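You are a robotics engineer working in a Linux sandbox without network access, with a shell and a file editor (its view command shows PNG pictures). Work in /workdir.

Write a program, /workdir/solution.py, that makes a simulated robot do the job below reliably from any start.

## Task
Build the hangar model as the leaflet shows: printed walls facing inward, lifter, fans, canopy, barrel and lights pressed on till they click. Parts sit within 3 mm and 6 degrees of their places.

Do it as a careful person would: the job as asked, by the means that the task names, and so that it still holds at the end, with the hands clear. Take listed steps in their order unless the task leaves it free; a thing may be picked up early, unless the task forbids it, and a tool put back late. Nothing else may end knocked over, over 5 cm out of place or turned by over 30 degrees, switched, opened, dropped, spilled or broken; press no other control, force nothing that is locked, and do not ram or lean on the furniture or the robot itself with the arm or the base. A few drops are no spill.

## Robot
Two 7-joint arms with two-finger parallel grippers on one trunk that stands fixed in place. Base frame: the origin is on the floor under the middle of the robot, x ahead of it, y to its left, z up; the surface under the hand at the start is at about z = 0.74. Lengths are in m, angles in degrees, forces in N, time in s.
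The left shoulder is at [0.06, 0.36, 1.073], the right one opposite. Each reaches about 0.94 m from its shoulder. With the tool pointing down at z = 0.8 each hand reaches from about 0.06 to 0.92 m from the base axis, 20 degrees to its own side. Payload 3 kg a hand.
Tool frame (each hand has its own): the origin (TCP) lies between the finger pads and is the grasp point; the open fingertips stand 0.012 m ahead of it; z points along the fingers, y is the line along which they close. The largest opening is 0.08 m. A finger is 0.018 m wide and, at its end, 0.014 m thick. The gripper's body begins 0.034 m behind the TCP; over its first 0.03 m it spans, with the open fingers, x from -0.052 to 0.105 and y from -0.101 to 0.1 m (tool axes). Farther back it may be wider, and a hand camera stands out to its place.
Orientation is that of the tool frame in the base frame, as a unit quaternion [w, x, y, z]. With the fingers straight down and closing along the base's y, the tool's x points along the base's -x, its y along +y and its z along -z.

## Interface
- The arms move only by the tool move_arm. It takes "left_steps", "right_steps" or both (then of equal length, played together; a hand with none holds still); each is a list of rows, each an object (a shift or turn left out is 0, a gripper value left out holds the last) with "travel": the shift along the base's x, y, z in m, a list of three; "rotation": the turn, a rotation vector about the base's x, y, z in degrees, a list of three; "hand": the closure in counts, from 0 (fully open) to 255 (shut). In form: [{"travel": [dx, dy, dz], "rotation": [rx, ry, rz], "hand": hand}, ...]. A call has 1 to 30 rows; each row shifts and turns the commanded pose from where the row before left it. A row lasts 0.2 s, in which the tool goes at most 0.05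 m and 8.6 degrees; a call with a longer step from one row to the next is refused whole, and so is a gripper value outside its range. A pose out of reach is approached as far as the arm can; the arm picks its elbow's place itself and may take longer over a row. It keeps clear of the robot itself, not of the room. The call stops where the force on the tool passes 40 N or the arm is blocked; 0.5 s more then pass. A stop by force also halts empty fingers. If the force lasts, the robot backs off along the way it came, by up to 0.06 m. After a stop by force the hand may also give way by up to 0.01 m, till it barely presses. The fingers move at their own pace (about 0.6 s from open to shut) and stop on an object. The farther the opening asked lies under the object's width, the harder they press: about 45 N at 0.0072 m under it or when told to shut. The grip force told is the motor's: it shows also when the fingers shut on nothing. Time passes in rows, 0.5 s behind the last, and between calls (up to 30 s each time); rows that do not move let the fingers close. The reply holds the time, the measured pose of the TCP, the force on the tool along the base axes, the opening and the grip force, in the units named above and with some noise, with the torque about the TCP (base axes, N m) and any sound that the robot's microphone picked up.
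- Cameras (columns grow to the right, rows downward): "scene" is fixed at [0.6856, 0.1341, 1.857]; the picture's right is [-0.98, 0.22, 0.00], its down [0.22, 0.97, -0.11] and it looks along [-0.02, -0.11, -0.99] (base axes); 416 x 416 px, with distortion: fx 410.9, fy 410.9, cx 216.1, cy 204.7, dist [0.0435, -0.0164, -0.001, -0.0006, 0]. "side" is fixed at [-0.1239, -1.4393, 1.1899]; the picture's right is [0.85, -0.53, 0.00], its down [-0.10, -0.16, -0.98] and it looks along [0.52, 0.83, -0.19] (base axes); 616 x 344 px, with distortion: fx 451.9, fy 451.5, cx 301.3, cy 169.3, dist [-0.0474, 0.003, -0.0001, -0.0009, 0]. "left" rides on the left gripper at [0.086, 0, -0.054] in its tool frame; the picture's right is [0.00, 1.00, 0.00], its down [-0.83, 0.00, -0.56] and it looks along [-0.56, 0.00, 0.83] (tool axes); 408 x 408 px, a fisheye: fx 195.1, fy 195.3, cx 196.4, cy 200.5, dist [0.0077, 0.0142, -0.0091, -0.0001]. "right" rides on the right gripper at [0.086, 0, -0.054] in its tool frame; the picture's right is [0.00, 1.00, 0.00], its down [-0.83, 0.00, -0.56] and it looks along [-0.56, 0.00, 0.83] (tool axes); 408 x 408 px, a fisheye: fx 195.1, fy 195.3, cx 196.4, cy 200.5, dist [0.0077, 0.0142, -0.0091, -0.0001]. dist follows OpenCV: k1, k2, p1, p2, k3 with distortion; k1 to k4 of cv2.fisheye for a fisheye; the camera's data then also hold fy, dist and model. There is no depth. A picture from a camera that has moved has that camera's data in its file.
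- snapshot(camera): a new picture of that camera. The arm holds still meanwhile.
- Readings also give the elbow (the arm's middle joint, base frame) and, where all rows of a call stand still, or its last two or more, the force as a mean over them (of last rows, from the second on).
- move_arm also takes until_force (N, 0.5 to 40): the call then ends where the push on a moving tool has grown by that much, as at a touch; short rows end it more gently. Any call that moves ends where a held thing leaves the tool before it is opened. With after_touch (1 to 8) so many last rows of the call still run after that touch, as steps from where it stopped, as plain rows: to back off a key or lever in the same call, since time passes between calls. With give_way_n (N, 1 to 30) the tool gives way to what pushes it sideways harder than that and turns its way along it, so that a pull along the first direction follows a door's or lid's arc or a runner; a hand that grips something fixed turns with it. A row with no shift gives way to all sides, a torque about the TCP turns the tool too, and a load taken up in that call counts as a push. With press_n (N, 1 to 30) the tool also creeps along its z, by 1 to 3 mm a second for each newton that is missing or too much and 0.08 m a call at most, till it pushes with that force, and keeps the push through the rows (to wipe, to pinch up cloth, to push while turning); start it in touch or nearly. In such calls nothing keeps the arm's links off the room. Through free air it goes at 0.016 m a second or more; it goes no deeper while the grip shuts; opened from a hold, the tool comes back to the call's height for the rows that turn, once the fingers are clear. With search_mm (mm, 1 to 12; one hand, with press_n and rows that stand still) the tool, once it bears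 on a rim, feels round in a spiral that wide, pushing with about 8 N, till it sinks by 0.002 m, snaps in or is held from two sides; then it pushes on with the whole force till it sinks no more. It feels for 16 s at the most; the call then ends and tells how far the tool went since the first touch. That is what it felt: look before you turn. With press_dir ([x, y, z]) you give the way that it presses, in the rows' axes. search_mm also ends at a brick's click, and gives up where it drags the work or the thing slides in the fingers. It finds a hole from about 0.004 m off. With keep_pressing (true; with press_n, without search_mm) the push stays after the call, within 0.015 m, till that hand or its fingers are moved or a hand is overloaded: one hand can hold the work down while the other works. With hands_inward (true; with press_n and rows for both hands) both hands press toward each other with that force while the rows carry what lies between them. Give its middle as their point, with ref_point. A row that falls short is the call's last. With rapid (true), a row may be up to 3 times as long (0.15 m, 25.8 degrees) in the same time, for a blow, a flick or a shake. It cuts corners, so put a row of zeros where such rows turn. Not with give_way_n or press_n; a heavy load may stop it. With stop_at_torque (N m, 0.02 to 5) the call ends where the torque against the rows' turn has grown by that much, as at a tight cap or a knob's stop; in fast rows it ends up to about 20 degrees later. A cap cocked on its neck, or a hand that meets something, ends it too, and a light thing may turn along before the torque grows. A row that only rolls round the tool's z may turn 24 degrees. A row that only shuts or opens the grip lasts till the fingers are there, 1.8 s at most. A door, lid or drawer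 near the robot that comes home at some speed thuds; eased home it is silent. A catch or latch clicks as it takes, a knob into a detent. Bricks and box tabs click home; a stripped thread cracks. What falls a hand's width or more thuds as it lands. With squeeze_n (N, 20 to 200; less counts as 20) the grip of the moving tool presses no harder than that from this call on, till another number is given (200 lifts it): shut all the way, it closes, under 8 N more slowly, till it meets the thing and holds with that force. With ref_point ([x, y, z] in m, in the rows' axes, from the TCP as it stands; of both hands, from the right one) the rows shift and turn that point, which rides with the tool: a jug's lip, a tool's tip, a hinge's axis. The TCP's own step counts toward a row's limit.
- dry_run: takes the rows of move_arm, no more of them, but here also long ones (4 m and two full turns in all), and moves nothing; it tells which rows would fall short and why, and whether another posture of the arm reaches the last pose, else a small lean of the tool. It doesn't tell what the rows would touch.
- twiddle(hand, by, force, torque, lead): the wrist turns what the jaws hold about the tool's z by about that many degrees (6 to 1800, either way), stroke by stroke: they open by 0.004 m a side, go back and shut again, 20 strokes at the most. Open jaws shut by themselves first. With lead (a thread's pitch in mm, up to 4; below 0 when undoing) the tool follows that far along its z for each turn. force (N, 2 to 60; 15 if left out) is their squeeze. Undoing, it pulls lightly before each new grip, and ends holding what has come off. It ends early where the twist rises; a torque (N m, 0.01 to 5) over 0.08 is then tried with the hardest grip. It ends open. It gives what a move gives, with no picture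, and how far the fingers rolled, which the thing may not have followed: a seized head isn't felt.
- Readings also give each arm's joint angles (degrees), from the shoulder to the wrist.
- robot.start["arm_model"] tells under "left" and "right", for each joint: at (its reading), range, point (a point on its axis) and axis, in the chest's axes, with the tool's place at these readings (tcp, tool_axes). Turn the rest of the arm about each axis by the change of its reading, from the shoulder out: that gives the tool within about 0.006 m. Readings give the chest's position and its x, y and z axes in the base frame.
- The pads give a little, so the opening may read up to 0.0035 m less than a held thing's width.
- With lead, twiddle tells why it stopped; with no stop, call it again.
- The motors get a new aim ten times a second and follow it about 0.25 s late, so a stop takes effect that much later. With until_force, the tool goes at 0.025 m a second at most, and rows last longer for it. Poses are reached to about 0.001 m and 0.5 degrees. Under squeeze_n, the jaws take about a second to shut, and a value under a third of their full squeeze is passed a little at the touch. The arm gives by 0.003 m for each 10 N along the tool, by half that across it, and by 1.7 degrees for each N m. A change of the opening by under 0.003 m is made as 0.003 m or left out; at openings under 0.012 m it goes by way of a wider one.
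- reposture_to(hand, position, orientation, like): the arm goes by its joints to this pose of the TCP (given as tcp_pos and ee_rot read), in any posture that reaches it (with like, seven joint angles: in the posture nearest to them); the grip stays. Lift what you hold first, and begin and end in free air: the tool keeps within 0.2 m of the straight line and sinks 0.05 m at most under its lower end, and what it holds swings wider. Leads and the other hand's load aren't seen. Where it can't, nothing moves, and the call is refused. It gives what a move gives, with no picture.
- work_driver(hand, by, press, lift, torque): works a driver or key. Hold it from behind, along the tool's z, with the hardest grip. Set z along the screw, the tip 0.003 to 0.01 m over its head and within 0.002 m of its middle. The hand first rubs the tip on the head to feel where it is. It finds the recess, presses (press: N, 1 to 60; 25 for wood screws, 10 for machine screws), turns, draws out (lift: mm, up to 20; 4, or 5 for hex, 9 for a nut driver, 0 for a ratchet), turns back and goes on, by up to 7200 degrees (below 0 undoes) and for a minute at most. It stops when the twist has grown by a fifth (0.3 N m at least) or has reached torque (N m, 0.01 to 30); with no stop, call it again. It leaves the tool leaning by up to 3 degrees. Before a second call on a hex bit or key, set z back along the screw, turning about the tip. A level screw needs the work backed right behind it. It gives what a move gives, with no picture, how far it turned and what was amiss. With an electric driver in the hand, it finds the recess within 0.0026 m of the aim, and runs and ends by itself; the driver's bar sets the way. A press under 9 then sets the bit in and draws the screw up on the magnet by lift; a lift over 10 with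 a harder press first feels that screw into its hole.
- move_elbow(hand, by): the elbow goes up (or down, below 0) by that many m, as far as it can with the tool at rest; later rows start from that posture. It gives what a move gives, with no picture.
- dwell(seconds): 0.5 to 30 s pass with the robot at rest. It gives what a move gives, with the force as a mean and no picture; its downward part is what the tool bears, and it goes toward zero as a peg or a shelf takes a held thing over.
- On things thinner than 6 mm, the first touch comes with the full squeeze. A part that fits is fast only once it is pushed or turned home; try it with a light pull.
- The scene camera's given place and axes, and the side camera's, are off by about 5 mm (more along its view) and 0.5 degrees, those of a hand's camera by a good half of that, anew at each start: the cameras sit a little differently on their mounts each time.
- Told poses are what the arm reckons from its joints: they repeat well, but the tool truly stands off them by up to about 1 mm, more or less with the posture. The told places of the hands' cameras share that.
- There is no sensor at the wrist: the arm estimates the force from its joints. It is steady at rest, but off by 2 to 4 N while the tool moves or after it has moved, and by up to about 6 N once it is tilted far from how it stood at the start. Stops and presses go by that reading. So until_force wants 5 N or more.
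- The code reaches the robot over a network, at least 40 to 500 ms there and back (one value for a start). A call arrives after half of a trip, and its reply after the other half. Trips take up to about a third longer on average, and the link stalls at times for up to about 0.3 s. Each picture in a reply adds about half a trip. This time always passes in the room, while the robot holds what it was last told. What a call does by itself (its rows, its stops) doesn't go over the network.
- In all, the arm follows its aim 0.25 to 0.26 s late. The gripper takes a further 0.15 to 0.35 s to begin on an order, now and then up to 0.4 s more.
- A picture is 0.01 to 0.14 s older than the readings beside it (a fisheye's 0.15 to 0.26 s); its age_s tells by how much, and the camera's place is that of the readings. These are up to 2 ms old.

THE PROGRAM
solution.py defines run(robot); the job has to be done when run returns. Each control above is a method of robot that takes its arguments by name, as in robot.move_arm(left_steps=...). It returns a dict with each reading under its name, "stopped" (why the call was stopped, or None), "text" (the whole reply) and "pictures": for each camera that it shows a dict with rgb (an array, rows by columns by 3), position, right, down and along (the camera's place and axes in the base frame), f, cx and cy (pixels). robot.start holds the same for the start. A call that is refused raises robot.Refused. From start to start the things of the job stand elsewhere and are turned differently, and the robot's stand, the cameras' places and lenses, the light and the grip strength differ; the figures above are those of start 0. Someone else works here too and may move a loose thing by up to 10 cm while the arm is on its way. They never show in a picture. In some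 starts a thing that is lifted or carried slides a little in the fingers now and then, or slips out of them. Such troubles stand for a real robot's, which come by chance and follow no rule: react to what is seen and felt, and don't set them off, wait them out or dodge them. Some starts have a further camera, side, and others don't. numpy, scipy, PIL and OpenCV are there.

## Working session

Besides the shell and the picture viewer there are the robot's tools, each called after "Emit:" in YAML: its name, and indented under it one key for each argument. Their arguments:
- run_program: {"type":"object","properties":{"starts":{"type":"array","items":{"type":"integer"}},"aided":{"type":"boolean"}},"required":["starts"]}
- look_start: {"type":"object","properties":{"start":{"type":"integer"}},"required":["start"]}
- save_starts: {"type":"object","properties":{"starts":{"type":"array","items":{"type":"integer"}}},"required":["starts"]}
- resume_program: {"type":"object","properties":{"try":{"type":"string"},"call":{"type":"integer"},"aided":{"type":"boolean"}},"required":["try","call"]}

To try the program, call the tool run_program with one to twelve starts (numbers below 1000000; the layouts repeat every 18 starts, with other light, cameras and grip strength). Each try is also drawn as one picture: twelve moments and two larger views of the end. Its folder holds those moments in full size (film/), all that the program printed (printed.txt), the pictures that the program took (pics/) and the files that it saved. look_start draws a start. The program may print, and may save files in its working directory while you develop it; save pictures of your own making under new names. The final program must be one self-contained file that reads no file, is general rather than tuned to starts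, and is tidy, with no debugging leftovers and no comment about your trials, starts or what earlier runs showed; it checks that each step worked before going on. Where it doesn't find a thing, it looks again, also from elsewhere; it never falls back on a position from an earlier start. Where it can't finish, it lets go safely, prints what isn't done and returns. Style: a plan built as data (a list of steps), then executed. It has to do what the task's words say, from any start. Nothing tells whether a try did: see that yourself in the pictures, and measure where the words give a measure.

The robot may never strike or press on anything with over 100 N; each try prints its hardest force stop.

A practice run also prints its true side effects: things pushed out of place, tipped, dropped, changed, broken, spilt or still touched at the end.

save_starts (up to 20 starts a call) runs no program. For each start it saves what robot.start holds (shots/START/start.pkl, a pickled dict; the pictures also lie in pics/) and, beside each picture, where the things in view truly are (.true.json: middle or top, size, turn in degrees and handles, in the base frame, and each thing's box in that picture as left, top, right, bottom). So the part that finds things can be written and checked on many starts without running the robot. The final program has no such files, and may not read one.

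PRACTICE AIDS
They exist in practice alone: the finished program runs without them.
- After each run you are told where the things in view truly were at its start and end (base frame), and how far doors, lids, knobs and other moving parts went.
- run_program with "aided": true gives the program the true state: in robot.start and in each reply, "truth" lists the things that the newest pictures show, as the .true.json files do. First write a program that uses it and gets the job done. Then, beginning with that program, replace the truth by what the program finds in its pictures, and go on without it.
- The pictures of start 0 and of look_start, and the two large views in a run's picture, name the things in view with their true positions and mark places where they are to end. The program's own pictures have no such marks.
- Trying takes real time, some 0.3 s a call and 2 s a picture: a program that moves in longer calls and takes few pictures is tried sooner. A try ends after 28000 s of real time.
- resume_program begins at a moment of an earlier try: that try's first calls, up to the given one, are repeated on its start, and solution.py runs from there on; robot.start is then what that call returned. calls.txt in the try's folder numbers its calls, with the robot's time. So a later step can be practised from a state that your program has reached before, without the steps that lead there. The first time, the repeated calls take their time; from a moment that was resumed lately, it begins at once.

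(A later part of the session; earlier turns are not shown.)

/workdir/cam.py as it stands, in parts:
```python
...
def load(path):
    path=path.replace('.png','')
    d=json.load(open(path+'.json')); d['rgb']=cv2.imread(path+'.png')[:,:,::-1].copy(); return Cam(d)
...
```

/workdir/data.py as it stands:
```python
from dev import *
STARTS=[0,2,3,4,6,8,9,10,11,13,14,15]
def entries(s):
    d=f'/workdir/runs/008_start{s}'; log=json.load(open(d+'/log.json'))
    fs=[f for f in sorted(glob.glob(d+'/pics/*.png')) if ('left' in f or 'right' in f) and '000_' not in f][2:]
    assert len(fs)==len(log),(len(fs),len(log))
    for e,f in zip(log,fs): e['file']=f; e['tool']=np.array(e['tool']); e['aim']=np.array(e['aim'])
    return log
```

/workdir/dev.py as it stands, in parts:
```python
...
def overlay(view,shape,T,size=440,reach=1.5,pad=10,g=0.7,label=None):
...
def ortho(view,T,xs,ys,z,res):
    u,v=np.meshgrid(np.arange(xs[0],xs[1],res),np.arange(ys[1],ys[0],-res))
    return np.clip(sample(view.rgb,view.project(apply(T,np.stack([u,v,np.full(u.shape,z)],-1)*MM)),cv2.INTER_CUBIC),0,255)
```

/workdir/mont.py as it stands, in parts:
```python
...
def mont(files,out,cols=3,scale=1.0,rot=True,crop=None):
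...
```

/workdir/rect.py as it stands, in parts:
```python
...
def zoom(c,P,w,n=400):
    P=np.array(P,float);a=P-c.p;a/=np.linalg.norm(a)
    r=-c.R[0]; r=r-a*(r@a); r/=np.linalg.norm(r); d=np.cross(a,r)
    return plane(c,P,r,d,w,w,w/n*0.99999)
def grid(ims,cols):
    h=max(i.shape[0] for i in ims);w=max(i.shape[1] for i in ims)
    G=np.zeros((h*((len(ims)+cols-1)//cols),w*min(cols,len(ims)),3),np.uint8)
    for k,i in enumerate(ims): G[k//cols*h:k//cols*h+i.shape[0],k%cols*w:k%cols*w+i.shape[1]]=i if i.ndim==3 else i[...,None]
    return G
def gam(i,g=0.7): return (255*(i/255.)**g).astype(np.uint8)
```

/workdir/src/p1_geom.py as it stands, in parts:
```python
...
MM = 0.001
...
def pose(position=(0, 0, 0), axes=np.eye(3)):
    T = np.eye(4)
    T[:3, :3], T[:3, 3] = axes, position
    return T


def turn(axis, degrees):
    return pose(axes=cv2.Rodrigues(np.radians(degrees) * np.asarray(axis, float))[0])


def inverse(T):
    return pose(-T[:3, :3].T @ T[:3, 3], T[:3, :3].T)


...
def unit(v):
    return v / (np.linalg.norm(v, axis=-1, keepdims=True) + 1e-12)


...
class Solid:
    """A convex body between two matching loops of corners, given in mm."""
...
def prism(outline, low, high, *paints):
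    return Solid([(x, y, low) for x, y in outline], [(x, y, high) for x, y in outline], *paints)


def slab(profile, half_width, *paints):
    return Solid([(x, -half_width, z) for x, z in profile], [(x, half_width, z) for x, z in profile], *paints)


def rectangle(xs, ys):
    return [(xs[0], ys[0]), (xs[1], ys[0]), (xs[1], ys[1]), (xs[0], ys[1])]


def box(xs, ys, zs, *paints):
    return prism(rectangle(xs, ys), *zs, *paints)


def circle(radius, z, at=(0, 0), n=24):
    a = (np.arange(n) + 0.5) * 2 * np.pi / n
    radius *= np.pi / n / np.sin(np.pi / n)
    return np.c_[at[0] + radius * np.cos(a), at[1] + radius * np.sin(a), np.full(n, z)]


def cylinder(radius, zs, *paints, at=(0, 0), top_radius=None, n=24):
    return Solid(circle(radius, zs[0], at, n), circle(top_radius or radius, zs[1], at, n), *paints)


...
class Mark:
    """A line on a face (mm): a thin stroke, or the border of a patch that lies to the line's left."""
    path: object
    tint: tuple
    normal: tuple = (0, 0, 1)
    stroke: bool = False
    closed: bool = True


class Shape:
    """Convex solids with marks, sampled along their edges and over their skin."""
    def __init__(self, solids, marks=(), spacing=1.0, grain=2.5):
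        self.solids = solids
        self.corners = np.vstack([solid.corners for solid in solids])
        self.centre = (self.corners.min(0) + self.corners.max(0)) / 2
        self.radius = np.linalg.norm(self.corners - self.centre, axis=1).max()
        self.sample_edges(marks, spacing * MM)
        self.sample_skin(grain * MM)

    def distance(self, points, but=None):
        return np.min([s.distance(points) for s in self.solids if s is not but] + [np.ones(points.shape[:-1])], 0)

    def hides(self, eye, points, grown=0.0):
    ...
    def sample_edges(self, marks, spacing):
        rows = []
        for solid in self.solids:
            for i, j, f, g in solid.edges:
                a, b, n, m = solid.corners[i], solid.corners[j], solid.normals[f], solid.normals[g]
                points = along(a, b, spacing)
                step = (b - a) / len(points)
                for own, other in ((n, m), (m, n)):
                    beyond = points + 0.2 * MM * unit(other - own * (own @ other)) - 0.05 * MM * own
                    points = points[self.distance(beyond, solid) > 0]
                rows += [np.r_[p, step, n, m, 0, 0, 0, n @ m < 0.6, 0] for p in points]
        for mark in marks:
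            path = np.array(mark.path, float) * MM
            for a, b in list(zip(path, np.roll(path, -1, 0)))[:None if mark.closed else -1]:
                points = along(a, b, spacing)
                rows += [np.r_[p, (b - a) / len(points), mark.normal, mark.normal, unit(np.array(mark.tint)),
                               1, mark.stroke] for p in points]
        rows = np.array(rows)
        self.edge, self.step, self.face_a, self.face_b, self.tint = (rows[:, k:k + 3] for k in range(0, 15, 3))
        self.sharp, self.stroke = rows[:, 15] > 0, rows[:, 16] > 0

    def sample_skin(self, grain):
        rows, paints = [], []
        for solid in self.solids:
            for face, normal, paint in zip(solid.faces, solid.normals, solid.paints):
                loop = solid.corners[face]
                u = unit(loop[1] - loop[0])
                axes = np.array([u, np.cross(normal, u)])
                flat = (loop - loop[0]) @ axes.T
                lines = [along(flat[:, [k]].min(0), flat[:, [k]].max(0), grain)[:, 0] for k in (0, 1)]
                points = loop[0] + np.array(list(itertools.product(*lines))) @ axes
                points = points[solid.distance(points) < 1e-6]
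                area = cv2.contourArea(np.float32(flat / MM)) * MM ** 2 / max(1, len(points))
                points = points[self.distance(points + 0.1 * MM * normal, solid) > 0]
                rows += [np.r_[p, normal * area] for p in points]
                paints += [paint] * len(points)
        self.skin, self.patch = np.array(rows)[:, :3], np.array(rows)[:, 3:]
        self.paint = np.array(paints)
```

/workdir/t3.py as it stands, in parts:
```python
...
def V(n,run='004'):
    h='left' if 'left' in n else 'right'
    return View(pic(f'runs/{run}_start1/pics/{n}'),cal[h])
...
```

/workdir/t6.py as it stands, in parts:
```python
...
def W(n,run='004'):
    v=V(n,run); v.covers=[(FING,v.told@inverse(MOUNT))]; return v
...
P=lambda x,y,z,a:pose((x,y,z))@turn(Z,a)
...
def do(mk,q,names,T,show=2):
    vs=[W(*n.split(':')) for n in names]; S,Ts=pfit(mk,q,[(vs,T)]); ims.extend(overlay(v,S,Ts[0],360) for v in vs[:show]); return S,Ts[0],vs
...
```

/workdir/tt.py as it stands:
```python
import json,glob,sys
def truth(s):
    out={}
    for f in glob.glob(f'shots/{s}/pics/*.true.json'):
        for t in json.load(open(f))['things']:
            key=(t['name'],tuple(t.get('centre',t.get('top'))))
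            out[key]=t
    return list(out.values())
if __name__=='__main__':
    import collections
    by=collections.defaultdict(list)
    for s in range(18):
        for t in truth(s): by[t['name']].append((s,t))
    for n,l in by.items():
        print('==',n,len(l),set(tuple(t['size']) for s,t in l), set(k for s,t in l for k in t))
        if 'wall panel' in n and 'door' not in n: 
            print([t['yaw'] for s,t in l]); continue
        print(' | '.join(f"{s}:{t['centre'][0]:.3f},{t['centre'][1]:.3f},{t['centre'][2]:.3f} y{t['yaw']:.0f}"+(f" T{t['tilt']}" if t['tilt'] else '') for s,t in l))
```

View /workdir/start0/pics/000_scene.png

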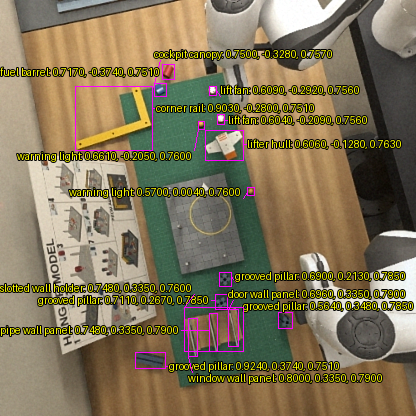

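```bash
cd /workdir; cat pfit.py t6.py mont.py rect.py; sed -n 425,460p solution.py; ls v | head -100
```

```text
from t3 import *
def pfit(make,q,groups,iters=6,sig=1.0,prior=None):
    q=np.array(q,float); q0=q.copy(); Ts=[T for vs,T in groups]
    for it in range(iters):
        S=make(*q); dS=[]
        for e in np.eye(len(q)):
            for eps in (1e-4,-1e-4):
                E=make(*(q+eps*e)).edge
                if E.shape==S.edge.shape: dS.append((E-S.edge)/eps); break
            else: dS.append(0*S.edge)
        dS=np.array(dS); n=len(q)+6*len(Ts); H=np.eye(n)*1e-3; b=np.zeros(n); H[:len(q),:len(q)]+=np.eye(len(q))/sig**2; b[:len(q)]=(q0-q)/sig**2; sh=[]
        for g,(vs,_) in enumerate(groups):
            Ts[g],s=fit_edges(vs,S,Ts[g],prior,(3,2,1.5) if it==0 else (1.5,)); sh.append(round(float(s),2))
            for v in vs:
                m=match_edges(v,S,Ts[g],2 if it<3 else 1.5)
                if not m: continue
                J=np.zeros((len(m.index),n)); J[:,:len(q)]=np.einsum('knj,nj->nk',dS[:,m.index],m.slopes[:,:3]); J[:,len(q)+6*g:len(q)+6*g+6]=m.slopes
                w=m.weights*m.lengths/(1+(m.offsets/(1.5 if it<3 else .8))**2)**2
                H+=J.T@(J*w[:,None]); b+=J.T@(w*m.offsets)
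        x=np.linalg.solve(H,b); q+=x[:len(q)]; Ts=[nudged(T,x[len(q)+6*g:len(q)+6*g+6]) for g,T in enumerate(Ts)]
    print(make.__name__,dict(zip(make.__code__.co_varnames,q.round(2).tolist())),sh,[(T[:3,3].round(4).tolist(),np.degrees(rotation_vector(T[:3,:3])).round(1).tolist()) for T in Ts])
    return make(*q),Ts
from pfit import *
FING=Shape([box((-10,10),(s*25,s*66),(-34,12)) for s in (1,-1)]+[box((-22,22),(-101,101),(-108,-34))],spacing=20,grain=50)
MOUNT=pose((.087,0,-.0538),np.array([[0,1,0],[-.8268,0,-.5624],[-.5624,0,.8268]]).T)
def W(n,run='004'):
    v=V(n,run); v.covers=[(FING,v.told@inverse(MOUNT))]; return v
def hull(w,f,h,nx,nz0,nz1,nw,nb,wt,wr0,wr1,wf0,wf1,wy,s0,sp,sw,sy,nt):
    wings=[prism([(wr0,s*w),(wf0,s*w),(wf1,s*wy),(wr1,s*wy)],0,wt) for s in (1,-1)]
    nose=Solid([(f,-w,nb),(f,w,nb),(f,w,nt),(f,-w,nt)],[(nx,-nw,nz0),(nx,nw,nz0),(nx,nw,nz1),(nx,-nw,nz1)])
    marks=[Mark([(x,y,h) for x,y in rectangle((s0+k*sp,s0+k*sp+sw),(-sy,sy))],(0,-.6,-1)) for k in range(3)]
    return Shape([box((-35.5,f),(-w,w),(0,h)),nose]+wings,marks,grain=20)
def canopy(l,w,h,z1,xb,xf,wt):
    return Shape([box((-l,l),(-w,w),(0,z1)),Solid([(x,y,z1) for x,y in rectangle((-l,l),(-w,w))],[(x,y,h) for x,y in rectangle((xb,xf),(-wt,wt))])],grain=20)
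def light(r,h1,r1,h2,r2,h): return Shape([cylinder(r,(0,h1)),cylinder(r1,(h1,h2)),cylinder(r1,(h2,h),top_radius=r2)],grain=20)
def barrel(r,h): return Shape([cylinder(r,(0,h))],grain=20)
def fan(r,h,r1): return Shape([cylinder(r,(0,h))],[Mark(circle(r1,h),(-1,0,1))],grain=20)
def pillar(a,g,d,b,h):
    S=[box(sorted((sx*g,sx*a)),sorted((sy*g,sy*a)),(0,h)) for sx in (1,-1) for sy in (1,-1)]+[box((-d,d),(-d,d),(0,h))]
    return Shape(S,[Mark([(x,y,h) for x,y in rectangle((-b,b),(-b,b))],(-1,-1,-1))],grain=20)
def wall(l,t,h): return Shape([box((-l,l),(-t,t),(0,h))],grain=20)
P=lambda x,y,z,a:pose((x,y,z))@turn(Z,a)
ims=[]
def do(mk,q,names,T,show=2):
    vs=[W(*n.split(':')) for n in names]; S,Ts=pfit(mk,q,[(vs,T)]); ims.extend(overlay(v,S,Ts[0],360) for v in vs[:show]); return S,Ts[0],vs
if __name__=='__main__':
  S,T,vs=do(hull,[16,20.5,20,35.3,4,12,14,0.1,5,-32,-30,3,-7,52,-33.5,6,3,11,19.5],['023_right:006','026_right:006','130_right:006','050_right','052_right','009_right:006','006_right:006','004_right:006','014_right:006'],P(.5605,-.297,.75,29),3)
  for v in vs: v.pose=inverse(fit_edges([v],S,T,None,(2,1.5))[0])@v.pose; v.covers=[]
  up=lambda z:(lambda T:np.r_[(T[2,3]-z*MM)/1e-5,rotation_vector(T[:3,:3])/1e-4])
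  for at in ((-17,40,5),(-17,-40,5),(-1.5,0,20),(10.5,0,20)):
    Tp,sh=fit_edges(vs[:5],Shape([cylinder(1.9,(0,6),n=12)],spacing=.5),pose(np.array(at)*MM),up(at[2]),(2,1.5,1.5,1)); print(Tp[:3,3]/MM,round(sh,2))
  do(canopy,[13,10,14,8,-12,3,9],['018_right:006','021_right:006','054_right','057_right','023_right:006'],P(.652,-.235,.75,172))
  do(light,[8.2,12,7,17,4,20],['054_right','018_right:006','057_right','021_right:006','023_right:006','050_right'],P(.641,-.288,.75,0))
  do(barrel,[10.6,30],['059_right','033_right:006','036_right:006','061_right'],P(.703,-.44,.75,0))
  do(fan,[10.3,12.6,8],['059_right','064_right:006','061_right'],P(.706,-.502,.74,0))
  do(pillar,[11,2.2,6.6,3.7,70],['030_left','033_left','037_left','040_left','042_left','020_left'],P(.662,.105,.75,86))
  do(wall,[40.5,1.5,68],['040_left','042_left','030_left','033_left','037_left'],P(.698,.185,.756,-90))
  cv2.imwrite('v/a.png',grid(ims,5))
import sys,cv2,numpy as np,glob
def mont(files,out,cols=3,scale=1.0,rot=True,crop=None):
    ims=[]
    for f in files:
        i=cv2.imread(f)
        if crop: i=i[crop[1]:crop[3],crop[0]:crop[2]]
        if rot and ('left' in f or 'right' in f): i=i[::-1,::-1]
        i=cv2.resize(i,None,fx=scale,fy=scale,interpolation=cv2.INTER_CUBIC)
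        cv2.putText(i,f.split('/')[-1][:-4],(3,14),0,0.5,(0,255,255),1); ims.append(i)
    h=max(i.shape[0] for i in ims);w=max(i.shape[1] for i in ims)
    G=np.zeros((h*((len(ims)+cols-1)//cols),w*min(cols,len(ims)),3),np.uint8)
    for k,i in enumerate(ims): G[k//cols*h:k//cols*h+i.shape[0],k%cols*w:k%cols*w+i.shape[1]]=i
    cv2.imwrite(out,G)
if __name__=='__main__':
    mont(sys.argv[4:],sys.argv[1],int(sys.argv[2]),float(sys.argv[3]))
from cam import *
def plane(c,o,ax,ay,w,h,res):
    u,v=np.meshgrid(np.arange(int(w/res))*res-w/2,np.arange(int(h/res))*res-h/2)
    P=np.array(o)+u[...,None]*np.array(ax)+v[...,None]*np.array(ay)
    m=c.proj(P).astype(np.float32)
    return cv2.remap(c.rgb[:,:,::-1],m[...,0],m[...,1],cv2.INTER_CUBIC)
def zoom(c,P,w,n=400):
    P=np.array(P,float);a=P-c.p;a/=np.linalg.norm(a)
    r=-c.R[0]; r=r-a*(r@a); r/=np.linalg.norm(r); d=np.cross(a,r)
    return plane(c,P,r,d,w,w,w/n*0.99999)
def grid(ims,cols):
    h=max(i.shape[0] for i in ims);w=max(i.shape[1] for i in ims)
    G=np.zeros((h*((len(ims)+cols-1)//cols),w*min(cols,len(ims)),3),np.uint8)
    for k,i in enumerate(ims): G[k//cols*h:k//cols*h+i.shape[0],k%cols*w:k%cols*w+i.shape[1]]=i if i.ndim==3 else i[...,None]
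    return G
def gam(i,g=0.7): return (255*(i/255.)**g).astype(np.uint8)
                return False
        return True
import json
def run(robot):
    arms={h:Arm(robot,h) for h in HANDS}; log=[]; truth={}
    def note(o):
        for t in o.get('truth',[]):
            if 'centre' in t: truth[(t['name'],)+tuple(np.round(t['centre'],2))]=t
    note(robot.start)
    def snap(a,tag):
        o=robot.snapshot(camera=a.hand); note(o)
        log.append(dict(hand=a.hand,tag=tag,pos=list(map(float,o['pictures'][a.hand]['position'])),tool=a.tool.tolist(),aim=a.aim.tolist(),joints=a.reply[a.hand+'_joint angles'],truth=o.get('truth')))
    park=lambda a:a.move(tool_pose((.36,.48*a.side,1.03),20*a.side))
    park(arms['right'])
    hold=[t for t in robot.start['truth'] if 'pipe' in t['name']][0]['centre']; bx,by=hold[0]-.035,hold[1]-.275
    for h in HANDS:
        a=arms[h]; s=a.side
        for x,y,yaw in ((.52,.42,0),(.76,.42,0),(.74,.14,-15),(.52,.12,-15)):
            a.move(tool_pose((x,y*s,.96),yaw*s),rest=2); snap(a,'survey')
        for dx,z,yaw,pitch in ((0,.9,-20,0),(0,.93,-25,30),(-.06,.9,-110,0),(-.07,.9,60,0),(-.11,.9,-25,-20)):
            a.move(tool_pose((bx+dx,by+.02*s,z),yaw*s,pitch),rest=2); snap(a,'cal')
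        names=('pillar','pipe') if h=='left' else ('rail','light','hull','canopy','barrel','fan')
        done=[]
        for t in sorted(list(truth.values()),key=lambda t:t['centre'][1]*s):
            c=np.array(t['centre'])
            if not any(n in t['name'] for n in names) or any(np.linalg.norm(c-d)<.01 for d in done): continue
            done.append(c); az=heading(c-a.shoulder); far=np.linalg.norm((c-a.shoulder)[:2])
            z=.885 if h=='left' or c[1]>by-.24 else .845
            for back,sidew in ((-.035,.025),(.015,-.035)):
                p=c+apply(turn(Z,az),(-back-max(0,far-.75),sidew,0)); p[2]=z; p[0]=min(p[0],bx+.15) if abs(p[1]-by)<.34 else p[0]
                a.move(tool_pose(p,az),rest=2); snap(a,t['name']+':%.3f:%.3f'%tuple(c[:2]))
            a.move(shifted(a.aim,(0,0,.89-z)))
        park(a)
    robot.snapshot(camera='scene')
    json.dump(log,open('log.json','w'))
a.png
b.pkl
b.png
cal1.pkl
s0.png
sc0.png
sc1.png
sc2.png
```

```bash
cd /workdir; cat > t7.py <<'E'
from data import *
from mont import mont
fs=[]
for s in (0,3):
    fs+=[e['file'] for e in entries(s) if e['tag']=='survey']
mont(fs,'v/a.png',4,1.0)
E
python3 t7.py; python3 - <<'E'
import sys; sys.path.insert(0,'/workdir')
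import tt
for t in tt.truth(3): print(t)
E
```

```text
{'name': 'grooved pillar', 'centre': [0.56, 0.408, 0.751], 'size': [0.022, 0.022, 0.07], 'yaw': 155.0, 'tilt': 90, 'foot_top_z': [0.74, 0.762], 'box': [272, 84, 314, 104]}
{'name': 'grooved pillar', 'centre': [0.681, 0.423, 0.751], 'size': [0.022, 0.022, 0.07], 'yaw': -94.0, 'tilt': 90, 'foot_top_z': [0.74, 0.762], 'box': [273, 143, 308, 161]}
{'name': 'grooved pillar', 'centre': [0.644, 0.176, 0.785], 'size': [0.022, 0.022, 0.07], 'yaw': 149.0, 'tilt': 0, 'foot_top_z': [0.75, 0.82], 'box': [157, 123, 178, 150]}
{'name': 'grooved pillar', 'centre': [0.695, 0.309, 0.785], 'size': [0.022, 0.022, 0.07], 'yaw': 69.0, 'tilt': 0, 'foot_top_z': [0.75, 0.82], 'box': [231, 149, 254, 177]}
{'name': 'door wall panel', 'centre': [0.696, 0.235, 0.79], 'size': [0.081, 0.003, 0.068], 'yaw': -90.0, 'tilt': 0, 'foot_top_z': [0.756, 0.824], 'box': [179, 158, 228, 173]}
{'name': 'pipe wall panel', 'centre': [0.748, 0.235, 0.79], 'size': [0.081, 0.003, 0.068], 'yaw': -90.0, 'tilt': 0, 'foot_top_z': [0.756, 0.824], 'box': [180, 181, 226, 198]}
{'name': 'window wall panel', 'centre': [0.8, 0.235, 0.79], 'size': [0.081, 0.003, 0.068], 'yaw': -90.0, 'tilt': 0, 'foot_top_z': [0.756, 0.824], 'box': [181, 203, 223, 221]}
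{'name': 'corner rail', 'centre': [0.786, -0.315, 0.755], 'size': [0.212, 0.117, 0.01], 'yaw': -90.0, 'tilt': 0, 'foot_top_z': [0.75, 0.76], 'box': [5, 176, 49, 215]}
{'name': 'warning light', 'centre': [0.698, -0.331, 0.76], 'size': [0.017, 0.017, 0.02], 'yaw': 4.0, 'tilt': 0, 'foot_top_z': [0.75, 0.77], 'box': [0, 168, 8, 176]}
{'name': 'warning light', 'centre': [0.633, -0.401, 0.76], 'size': [0.017, 0.017, 0.02], 'yaw': -21.0, 'tilt': 0, 'foot_top_z': [0.75, 0.77], 'box': [-18, 150, -10, 159]}
{'name': 'lifter hull', 'centre': [0.55, -0.25, 0.76], 'size': [0.071, 0.104, 0.026], 'yaw': -143.0, 'tilt': 15, 'foot_top_z': [0.732, 0.788], 'box': [-9, 95, 24, 143]}
{'name': 'cockpit canopy', 'centre': [0.708, -0.46, 0.75], 'size': [0.026, 0.02, 0.014], 'yaw': 153.0, 'tilt': 90, 'foot_top_z': [0.74, 0.76], 'box': [-16, 172, -9, 182]}
{'name': 'fuel barrel', 'centre': [0.643, -0.46, 0.755], 'size': [0.022, 0.022, 0.03], 'yaw': -112.0, 'tilt': 180, 'foot_top_z': [0.74, 0.77], 'box': [-26, 154, -15, 166]}
{'name': 'lift fan', 'centre': [0.664, -0.215, 0.756], 'size': [0.021, 0.021, 0.013], 'yaw': -105.0, 'tilt': 0, 'foot_top_z': [0.75, 0.763], 'box': [18, 151, 28, 162]}
{'name': 'lift fan', 'centre': [0.685, -0.377, 0.756], 'size': [0.021, 0.021, 0.013], 'yaw': 94.0, 'tilt': 0, 'foot_top_z': [0.75, 0.763], 'box': [-8, 165, -1, 174]}
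{'name': 'slotted wall holder', 'centre': [0.748, 0.235, 0.76], 'size': [0.08, 0.14, 0.02], 'yaw': -90.0, 'tilt': 0, 'foot_top_z': [0.75, 0.77], 'box': [181, 147, 224, 203]}
```

View /workdir/v/a.png

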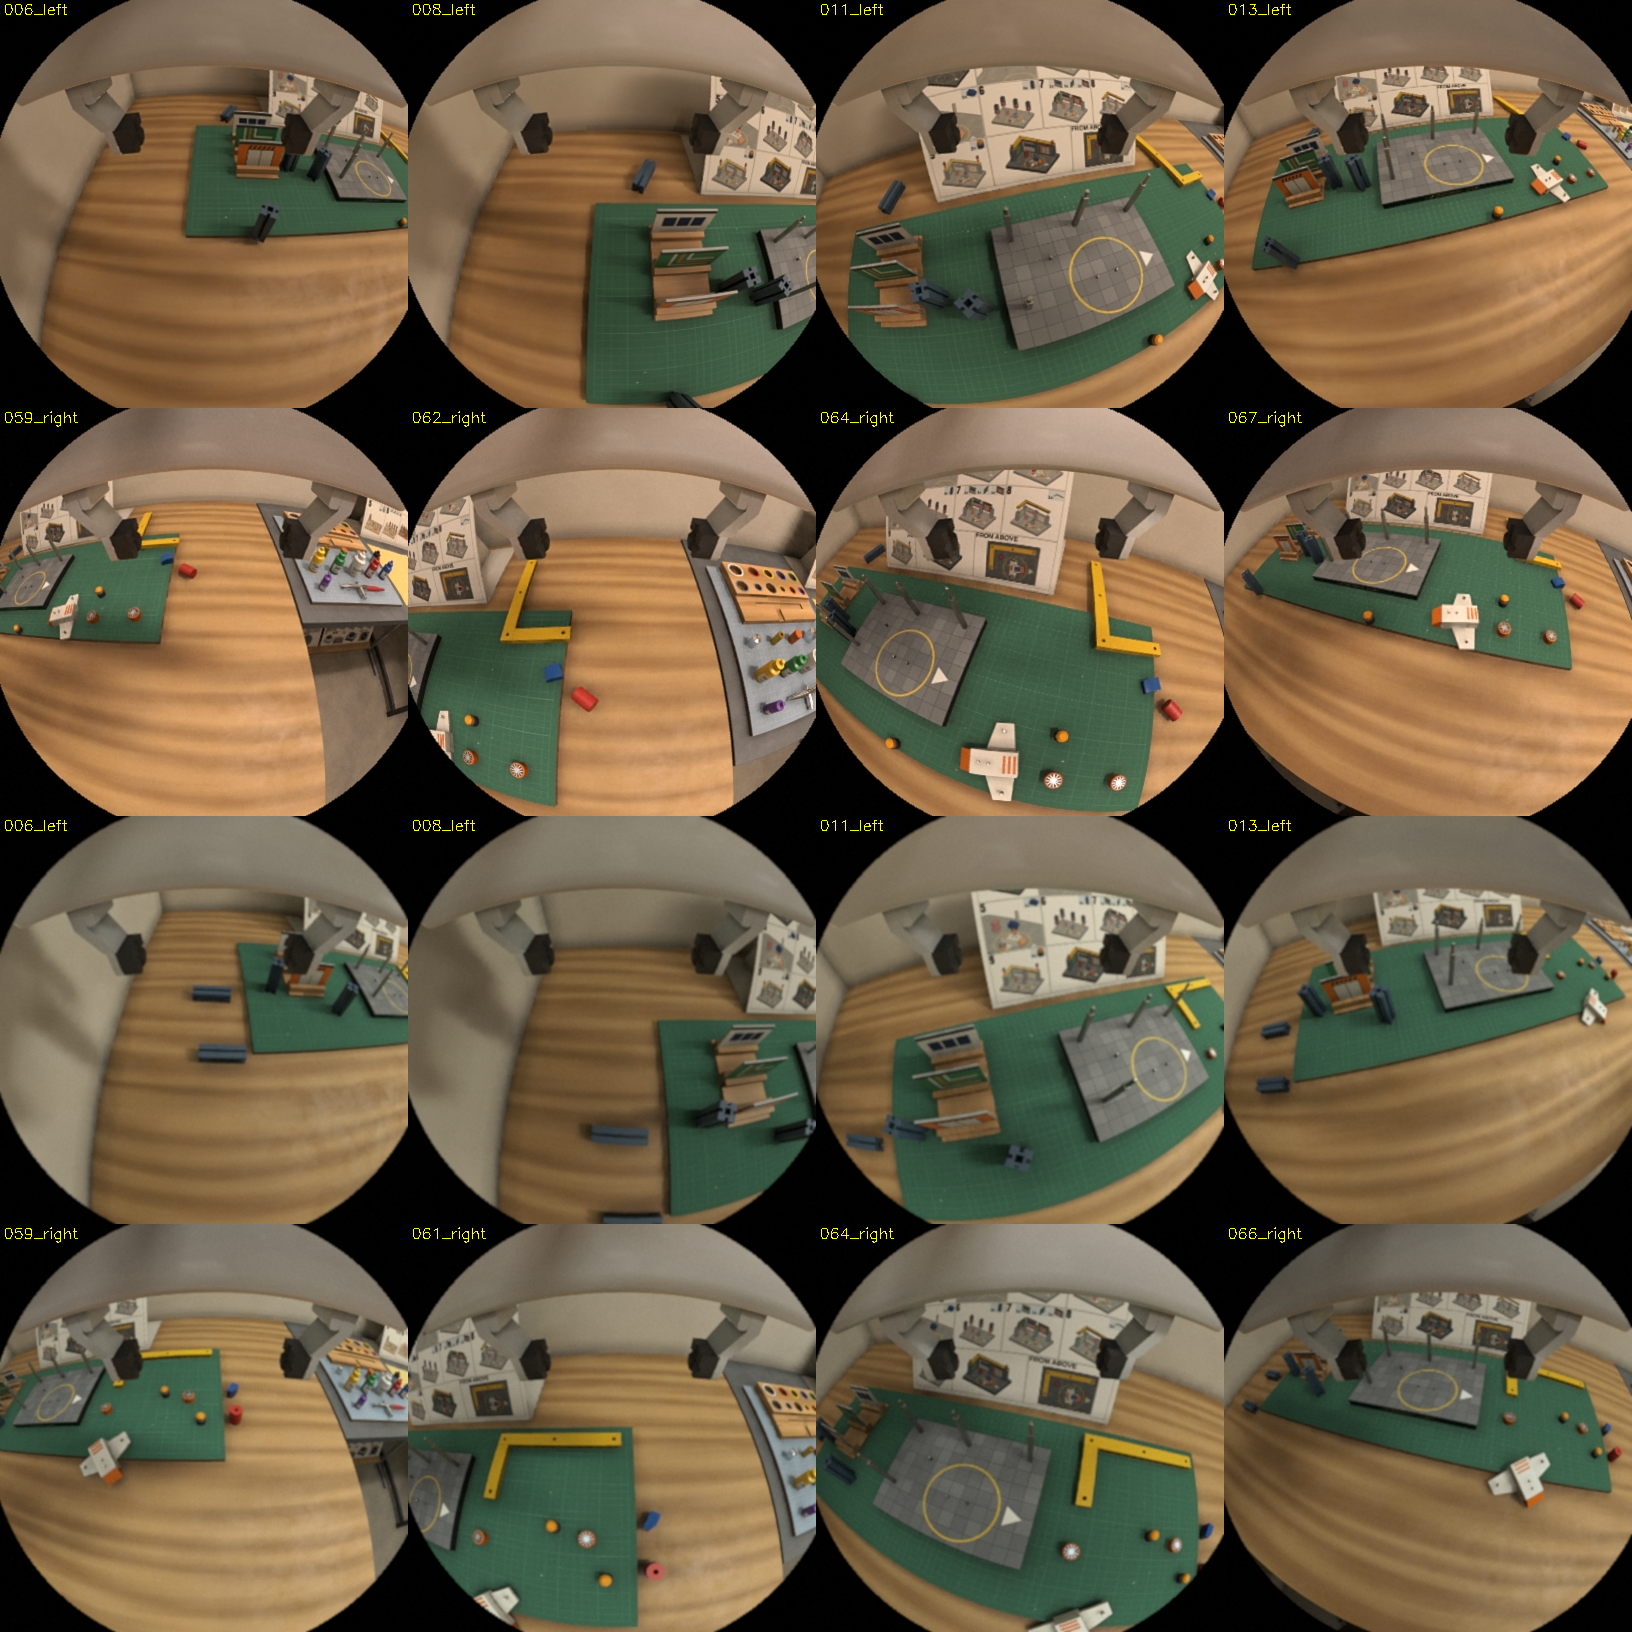

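```bash
cd /workdir; cat t3.py | head -8; cat > t8.py <<'E'
from t6 import *
from rect import zoom
import cam
ims=[]
for n in ['040_left','042_left','030_left','033_left']:
    ims.append(gam(zoom(cam.load(f'runs/004_start1/pics/{n}.png'),(.698,.185,.78),.2,400)))
for n in ['023_right','026_right','130_right','009_right']:
    ims.append(gam(zoom(cam.load(f'runs/006_start1/pics/{n}.png'),(.5605,-.297,.76),.12,400)))
cv2.imwrite('v/a.png',grid(ims,4))
E
grep -n "def load" -A6 cam.py; python3 t8.py
```

```text
from dev import *
import pickle
cal=pickle.load(open('v/cal1.pkl','rb'))
def V(n,run='004'):
    h='left' if 'left' in n else 'right'
    return View(pic(f'runs/{run}_start1/pics/{n}'),cal[h])
def ticks(im,xs,ys,res,step=10):
    im=gam(im[:,:,::-1].astype(np.uint8),.8).copy()
36:def load(path):
37-    path=path.replace('.png','')
38-    d=json.load(open(path+'.json')); d['rgb']=cv2.imread(path+'.png')[:,:,::-1].copy(); return Cam(d)
39-def tri(obs):
40-    A=np.zeros((3,3));b=np.zeros(3)
41-    for c,uv in obs:
42-        r=c.ray(uv);M=np.eye(3)-np.outer(r,r);A+=M;b+=M@c.p
```

View /workdir/v/a.png

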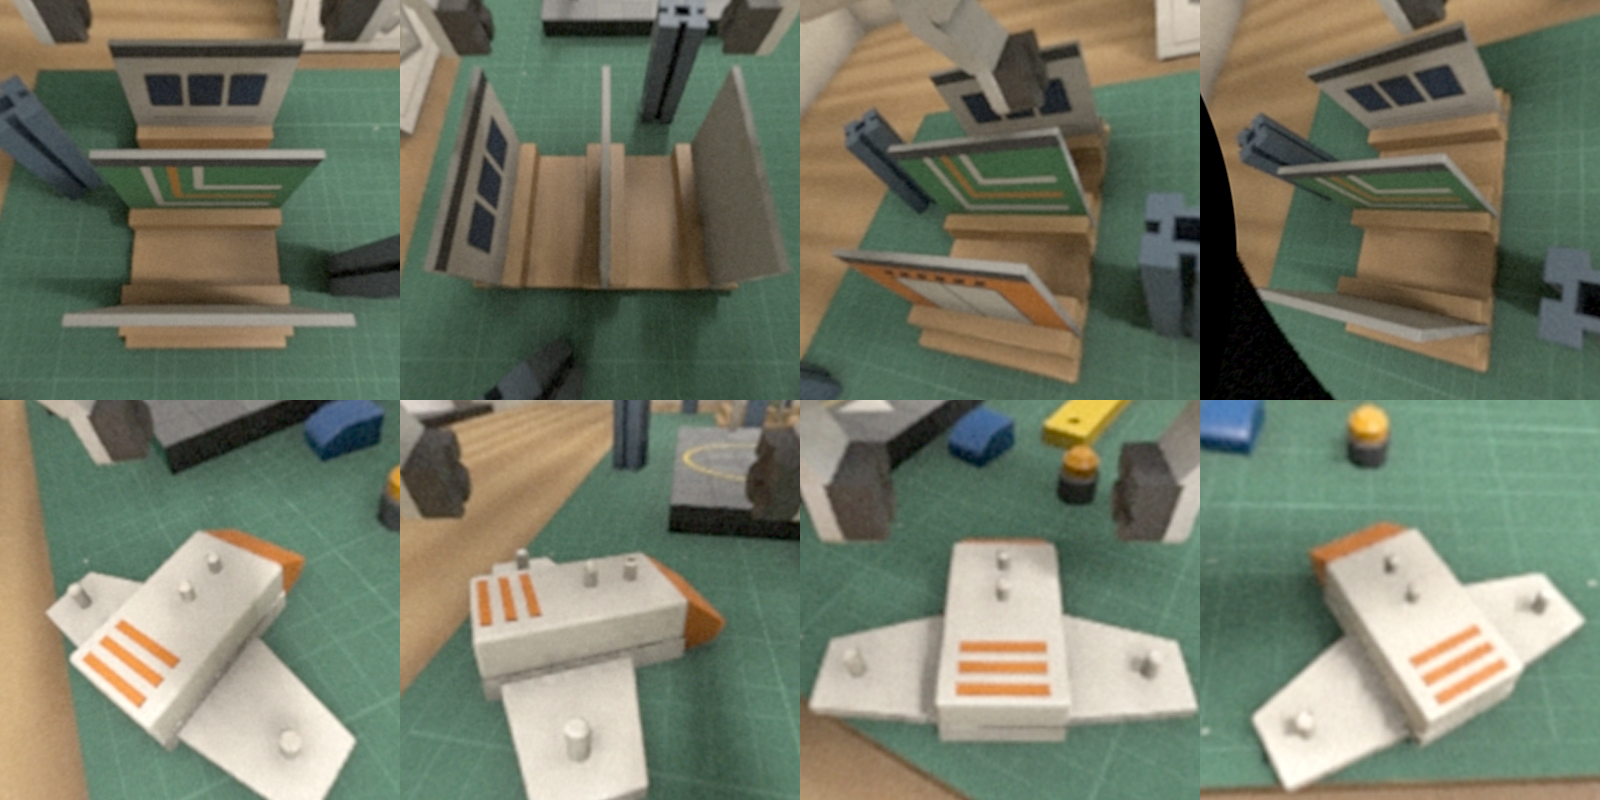

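```bash
cd /workdir; cat > t8.py <<'E'
from t6 import *
def hull(w,f,h,nx,nz0,nz1,nw,nb,wt,wr0,wr1,wf0,wf1,wy,nt,wb):
    wings=[prism([(wr0,s*w),(wf0,s*w),(wf1,s*wy),(wr1,s*wy)],wb,wt) for s in (1,-1)]
    nose=slab([(f,nb),(nx,nz0),(nx,nz1),(f,nt)],nw)
    marks=[Mark([(x,y,h) for x,y in rectangle((-33.5+k*6,-33.5+k*6+3),(-11.1,11.1))],(0,-.6,-1)) for k in range(3)]
    return Shape([box((-35.5,f),(-w,w),(0,h)),nose]+wings,marks,grain=20)
S,T,vs=do(hull,[15.9,20.5,19.7,35.3,2,7,14,0.1,4.5,-31.5,-28.4,4.9,-6.2,52,18,0.1],['023_right:006','026_right:006','050_right','052_right','009_right:006','130_right:006','006_right:006','004_right:006','014_right:006'],P(.5605,-.297,.75,29),4)
def holder(a,b,f,g,r,h):
    return Shape([box((-a,a),(-b,b),(0,f))]+[box((-a,a),sorted((c+s*g,c+s*r)),(f,h)) for c in (-52,0,52) for s in (1,-1)]+[box((-40.5,40.5),(c-1.5,c+1.5),(f,74)) for c in (-52,0,52)],spacing=2,grain=30)
S,T,vs=do(holder,[40,70,6,2,9,20],['040_left','042_left','030_left','033_left','037_left'],P(.698,.185,.75,-90),1)
for c,n in ((-52,'030_left'),(0,'030_left'),(52,'040_left')):
    im=ortho(W(n),T@pose((0,(c-1.5)*MM,.006))@turn(X,90),(-45,45),(-10,80),0,.25)
    im=gam(im[:,:,::-1].astype(np.uint8),.8).copy()
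    for k in range(-40,41,10): cv2.putText(im,str(k),(int((k+45)*4)-8,355),0,.35,(0,255,255)); cv2.line(im,(int((k+45)*4),335),(int((k+45)*4),343),(0,255,255))
    for k in range(0,71,10): cv2.putText(im,str(k),(0,int((80-k)*4)+4),0,.35,(0,255,255))
    ims.append(im)
cv2.imwrite('v/a.png',grid(ims,4))
E
python3 t8.py
```

```text
hull {'w': 15.82, 'f': 20.62, 'h': 19.65, 'nx': 35.69, 'nz0': 4.17, 'nz1': 8.39, 'nw': 14.53, 'nb': 0.53, 'wt': 4.52, 'wr0': -31.46, 'wr1': -28.4, 'wf0': 4.88, 'wf1': -6.26, 'wy': 52.07, 'nt': 19.43, 'wb': 0.55} [0.72] [([0.5594, -0.2976, 0.7494], [-0.4, 0.7, 28.7])]
holder {'a': 40.37, 'b': 70.0, 'f': 4.99, 'g': 2.0, 'r': 9.0, 'h': 19.05} [0.51] [([0.6973, 0.185, 0.751], [-0.0, -0.1, -90.2])]
```

View /workdir/v/a.png

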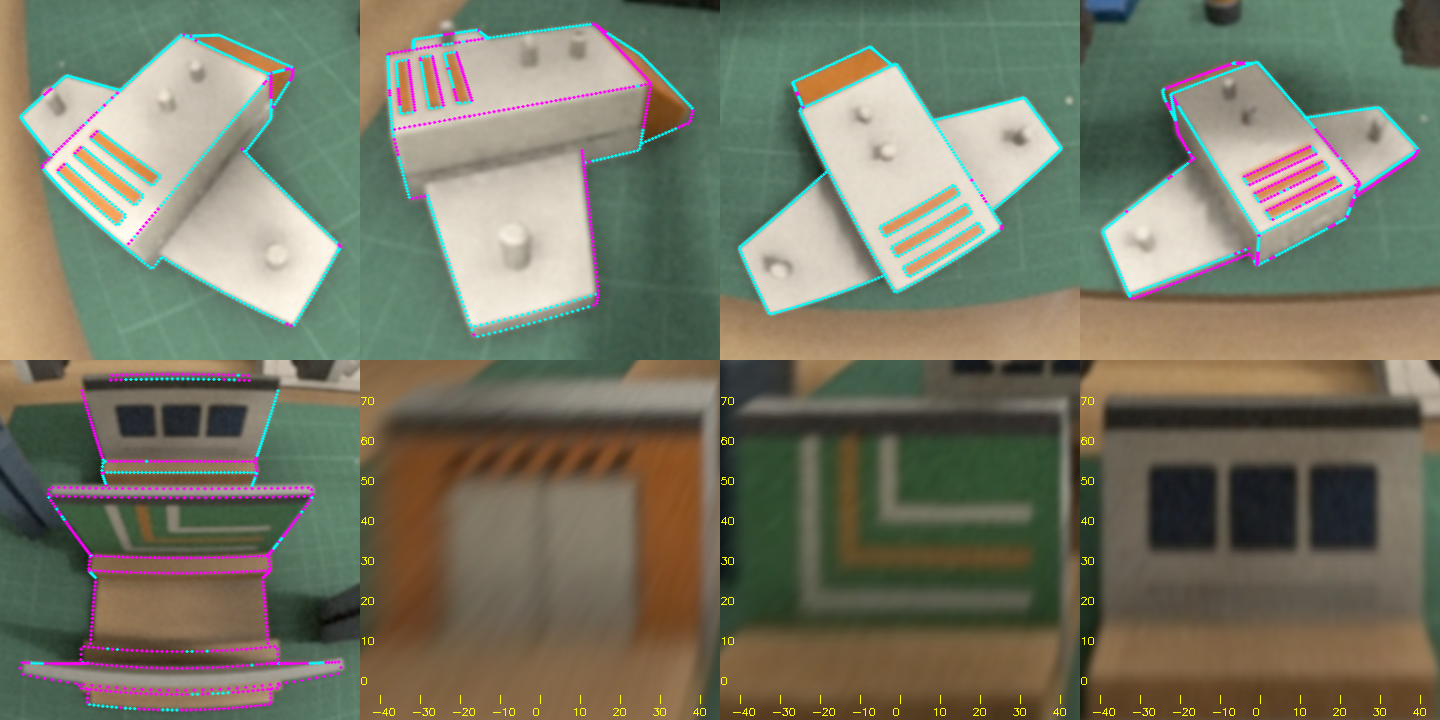

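```bash
cd /workdir; python3 - <<'E'
import re
s=open('src/p1_geom.py').read()
s=s.replace('''    stroke: bool = False
    closed: bool = True
''','''    paint: str = None
    stroke: bool = False
    closed: bool = True

    def encloses(self, points, normals):
        path = np.array(self.path, float)
        u = unit(path[1] - path[0])
        axes = np.array([u, np.cross(self.normal, u), self.normal])
        outline = np.float32((path - path[0]) @ axes[:2].T)
        return np.array([abs(z) < 0.1 and n @ self.normal > 0 and cv2.pointPolygonTest(outline, (x, y), False) > 0
                         for (x, y, z), n in zip((points / MM - path[0]) @ axes.T, normals)])
''')
s=s.replace('''        self.sample_skin(grain * MM)
''','''        self.sample_skin(grain * MM)
        for mark in marks:
            if mark.paint:
                self.paint[mark.encloses(self.skin, self.patch)] = mark.paint
''')
s=s.replace("self.paint = np.array(paints)","self.paint = np.array(paints, object)")
open('src/p1_geom.py','w').write(s)
E
cat > src/p2_models.py <<'E'


# ---------------------------------------------------------------- the kit (mm; a part's origin is under its middle)

DARKER, LIGHTER, YELLOWER, GREYER = (-1, -1, -1), (1, 1, 1), (1, 0.6, -1), (-0.5, 0.3, 1)
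POSTS = [(-95, 60), (0, 60), (95, 60), (-95, -35)]
SLOTS = (-52, 0, 52)


def on_top(xs, ys, z, tint, paint):
    return Mark([(x, y, z) for x, y in rectangle(xs, ys)], tint, paint=paint)


def on_front(outline, tint, paint):
    return Mark([(x, -1.5, z) for x, z in outline], tint, (0, -1, 0), paint)


def socket(radius, at=(0, 0)):
    return Mark(circle(radius, 0, at, 12)[::-1], DARKER, (0, 0, -1), "dark")


def base_shape():
    solids = [box((-120, 120), (-85, 85), (-16, 0), "dark", "grey")]
    for x, y in POSTS:
        solids += [box((x - 3.25, x + 3.25), (y - 3.25, y + 3.25), (0, 69)), cylinder(2.25, (69, 89), at=(x, y), n=12)]
    marks = [Mark(circle(53.8, 0, (20, -24), 96), YELLOWER, stroke=True),
             Mark([(82.6, -38, 0), (105.8, -24, 0), (82.6, -10, 0)], LIGHTER, paint="white")]
    marks += [Mark([(x, -83, 0), (x, 83, 0)], DARKER, stroke=True, closed=False) for x in range(-100, 101, 20)]
    marks += [Mark([(-118, y, 0), (118, y, 0)], DARKER, stroke=True, closed=False) for y in 21.25 * np.arange(-3, 4)]
    return Shape(solids, marks, spacing=2.5, grain=8)


def hull_shape():
    solids = [box((-35.5, 20.5), (-15.9, 15.9), (0, 19.7), "white"),
              slab([(20.5, 0.5), (35.5, 4.2), (35.5, 8.4), (20.5, 19.4)], 14.5, "orange")]
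    solids += [prism([(-31.5, 15.9 * s), (4.9, 15.9 * s), (-6.2, 52 * s), (-28.4, 52 * s)], 0.5, 4.5, "white")
               for s in (1, -1)]
    marks = [on_top((x, x + 3), (-11.1, 11.1), 19.7, (0, -0.6, -1), "orange") for x in (-33.5, -27.5, -21.5)]
    return Shape(solids, marks, grain=3)


def pillar_shape():
    solids = [box(sorted((2 * sx, 10.9 * sx)), sorted((2 * sy, 10.9 * sy)), (0, 70), "slate")
              for sx in (1, -1) for sy in (1, -1)] + [box((-6.6, 6.6), (-6.6, 6.6), (0, 70), "slate")]
    bore = rectangle((-3.65, 3.65), (-3.65, 3.65))
    return Shape(solids, [Mark([(x, y, 70) for x, y in bore], DARKER),
                          Mark([(x, y, 0) for x, y in bore[::-1]], DARKER, (0, 0, -1))], grain=3)


def rail_shape():
    solids = [box((-106, 106), (36.5, 58.5), (0, 10), "yellow"), box((-106, -84), (-58.5, 36.5), (0, 10), "yellow")]
    return Shape(solids, [Mark(circle(3, 10, (x, y - 12.5), 12), DARKER) for x, y in POSTS], spacing=2, grain=5)


def wall_shape(ground, prints):
    marks = [on_front(rectangle((-40.4, 40.4), (0.1, 61)), None, ground),
             on_front(rectangle((-40.4, 40.4), (61, 67.9)), None, "dark"),
             Mark([(-40, -1.5, 61), (40, -1.5, 61)], DARKER, (0, -1, 0), closed=False)]
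    return Shape([box((-40.5, 40.5), (-1.5, 1.5), (0, 68), "grey")], marks + prints, spacing=1.5, grain=3)


def pipe(x, z, tint, paint):
    return on_front([(x, z), (33, z), (33, z + 4), (x + 4, z + 4), (x + 4, 60), (x, 60)], tint, paint)


@dataclass(eq=False)
class Kind:
    """A sort of thing: its shape, the paint that gives it away, and which of its axes can point up at rest."""
    name: str
    shape: Shape
    paint: str = None
    ups: tuple = (Z,)
    fold: int = 1
    grips: tuple = ()


ROUND = 24
BASE = Kind("base", base_shape(), "grey")
MAT = Kind("mat", Shape([box((-400, 400), (-150, 150), (-10, 0), "dark", "green")], spacing=8, grain=20), "green")
HOLDER = Kind("holder", Shape([box((-40, 40), (-70, 70), (0, 6), "wood")] + [
    box((-40, 40), sorted((y + 2 * s, y + 9 * s)), (6, 20), "wood") for y in SLOTS for s in (1, -1)], (), 2, 6), "wood")
BARREL = Kind("barrel", Shape([cylinder(10.9, (0, 30), "red")], [socket(2.5)], grain=2), "red", (Z, X, -Z), ROUND)
HULL = Kind("hull", hull_shape(), "white")
FAN = Kind("fan", Shape([cylinder(10.5, (0, 12.4), "orange")],
                        [Mark(circle(8.1, 12.4), GREYER, paint="grey"), socket(2.5)], grain=2),
           "orange", (Z, X, -Z), ROUND)
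CANOPY = Kind("canopy", Shape([slab([(-12.8, 0), (12.8, 0), (12.8, 8), (3.3, 13.5), (-12.8, 13.5)], 10, "blue")],
                              [socket(2.5, (x, 0)) for x in (-6, 6)], grain=2), "blue", (Z, X, Y, -X, -Y, -Z))
PILLAR = Kind("pillar", pillar_shape(), "slate", (Z, X), 4)
RAIL = Kind("rail", rail_shape(), "yellow")
LIGHT = Kind("light", Shape([cylinder(8.1, (0, 13), "dark"), cylinder(7.2, (13, 17.3), "amber"),
                             cylinder(7.2, (17.3, 20), "amber", top_radius=4.1)], grain=2), "amber", (Z, X), ROUND)
WINDOW_WALL = Kind("window wall", wall_shape("grey", [
    on_front(rectangle((x - 8.5, x + 8.5), (32, 52)), DARKER, "slate") for x in (-20, 0, 20)]), "grey")
PIPE_WALL = Kind("pipe wall", wall_shape("green", [
    pipe(-24, 17, LIGHTER, "grey"), pipe(-14, 28, (1, 0, 0), "wood"), pipe(-4, 39, LIGHTER, "grey")]), "grey")
DOOR_WALL = Kind("door wall", wall_shape("orange", [on_front(rectangle((-24, 24), (0.2, 50)), GREYER, "grey")]), "grey")


# ---------------------------------------------------------------- the gripper (mm, tool axes)

def finger_solids(side):
    def section(inner, outer, half_width, z):
        return [(x, y * side, z) for x, y in rectangle((-half_width, half_width), (inner, outer))]
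    return [Solid(section(0, 14, 9, 12), section(0, 16, 9.5, -6)), Solid(section(5, 16, 9.5, -6), section(12, 27, 10.5, -24)),
            Solid(section(4, 27, 10.5, -24), section(4, 27, 10.5, -36))]


FINGERS = {side: Shape(finger_solids(side), spacing=2, grain=4) for side in (1, -1)}
PALM = Shape([box((-20, 20), (-101, 101), (-108, -34))], spacing=4, grain=8)
E
python3 - <<'E'
s=open('/workdir/src/p1_geom.py').read()
s=s.replace('''        for mark in marks:
            path = np.array(mark.path, float) * MM''','''        for mark in (mark for mark in marks if mark.tint):
            path = np.array(mark.path, float) * MM''')
open('/workdir/src/p1_geom.py','w').write(s)
E
ls runs/006_start1/pics/*.png | wc -l; sed -n 1,12p runs/006_start1/calls.txt | cut -c1-200; ls runs/005_start1/pics/*.png runs/007_start1/pics/*.png | xargs -n1 basename | tr '\n' ' '; time python3 -c "
from dev import *
for k in (BASE,HOLDER,BARREL,HULL,FAN,CANOPY,PILLAR,RAIL,LIGHT,PIPE_WALL): print(k.name,len(k.shape.edge),len(k.shape.skin))"
```

```text
42
1 1.9 s move_arm
2 5.7 s move_arm
3 6.0 s snapshot
4 8.5 s move_arm
5 8.8 s snapshot
6 11.8 s move_arm
7 12.2 s snapshot
8 15.2 s move_arm
9 15.6 s snapshot
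10 18.3 s move_arm
11 18.6 s snapshot
12 20.9 s move_arm
000_left.png 000_right.png 000_scene.png 000_side.png 003_left.png 006_left.png 009_left.png 011_left.png 014_left.png 016_left.png 019_left.png 023_right.png 025_right.png 028_right.png 030_right.png 033_right.png 035_right.png 038_right.png 043_left.png 046_left.png 048_left.png 051_left.png 052_right.png 055_left.png 057_left.png 060_left.png 000_left.png 000_right.png 000_scene.png 000_side.png 009_right.png 078_right.png 083_right.png 085_right.png 090_right.png base 3121 1707
holder 1094 980
barrel 876 554
hull 1116 1393
fan 492 304
canopy 274 538
pillar 1128 1024
rail 733 748
light 720 312
pipe wall 775 1342
real	0m0.863s
user	0m0.957s
sys	0m0.052s
```

```bash
cd /workdir; cat > t9.py <<'E'
from t3 import *
MOUNT=pose((.087,0,-.0538),np.array([[0,1,0],[-.8268,0,-.5624],[-.5624,0,.8268]]).T)
def both(op,fs=finger_solids):
    out=[]
    for s in (1,-1):
        for so in fs(s):
            c=so.corners/MM+(0,s*op/2,0); n=len(c)//2; out.append(Solid(c[:n],c[n:]))
    return Shape(out,spacing=1.5,grain=20)
if __name__=='__main__':
  ims=[]
  r=V('052_right','005'); tool=r.told@inverse(MOUNT)
  for n,op in (('043_left',80),('046_left',80),('051_left',80),('055_left',0)):
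    ims.append(overlay(V(n,'005'),both(op),tool,400,pad=12))
  for n,run,op in (('023_right','005',80),('052_right','005',80),('083_right','007',21.4),('090_right','007',55)):
    v=V(n,run); ims.append(overlay(v,both(op),v.told@inverse(MOUNT),400))
  cv2.imwrite('v/a.png',grid(ims,4))
E
python3 t9.py
```

```text
(no output)
```

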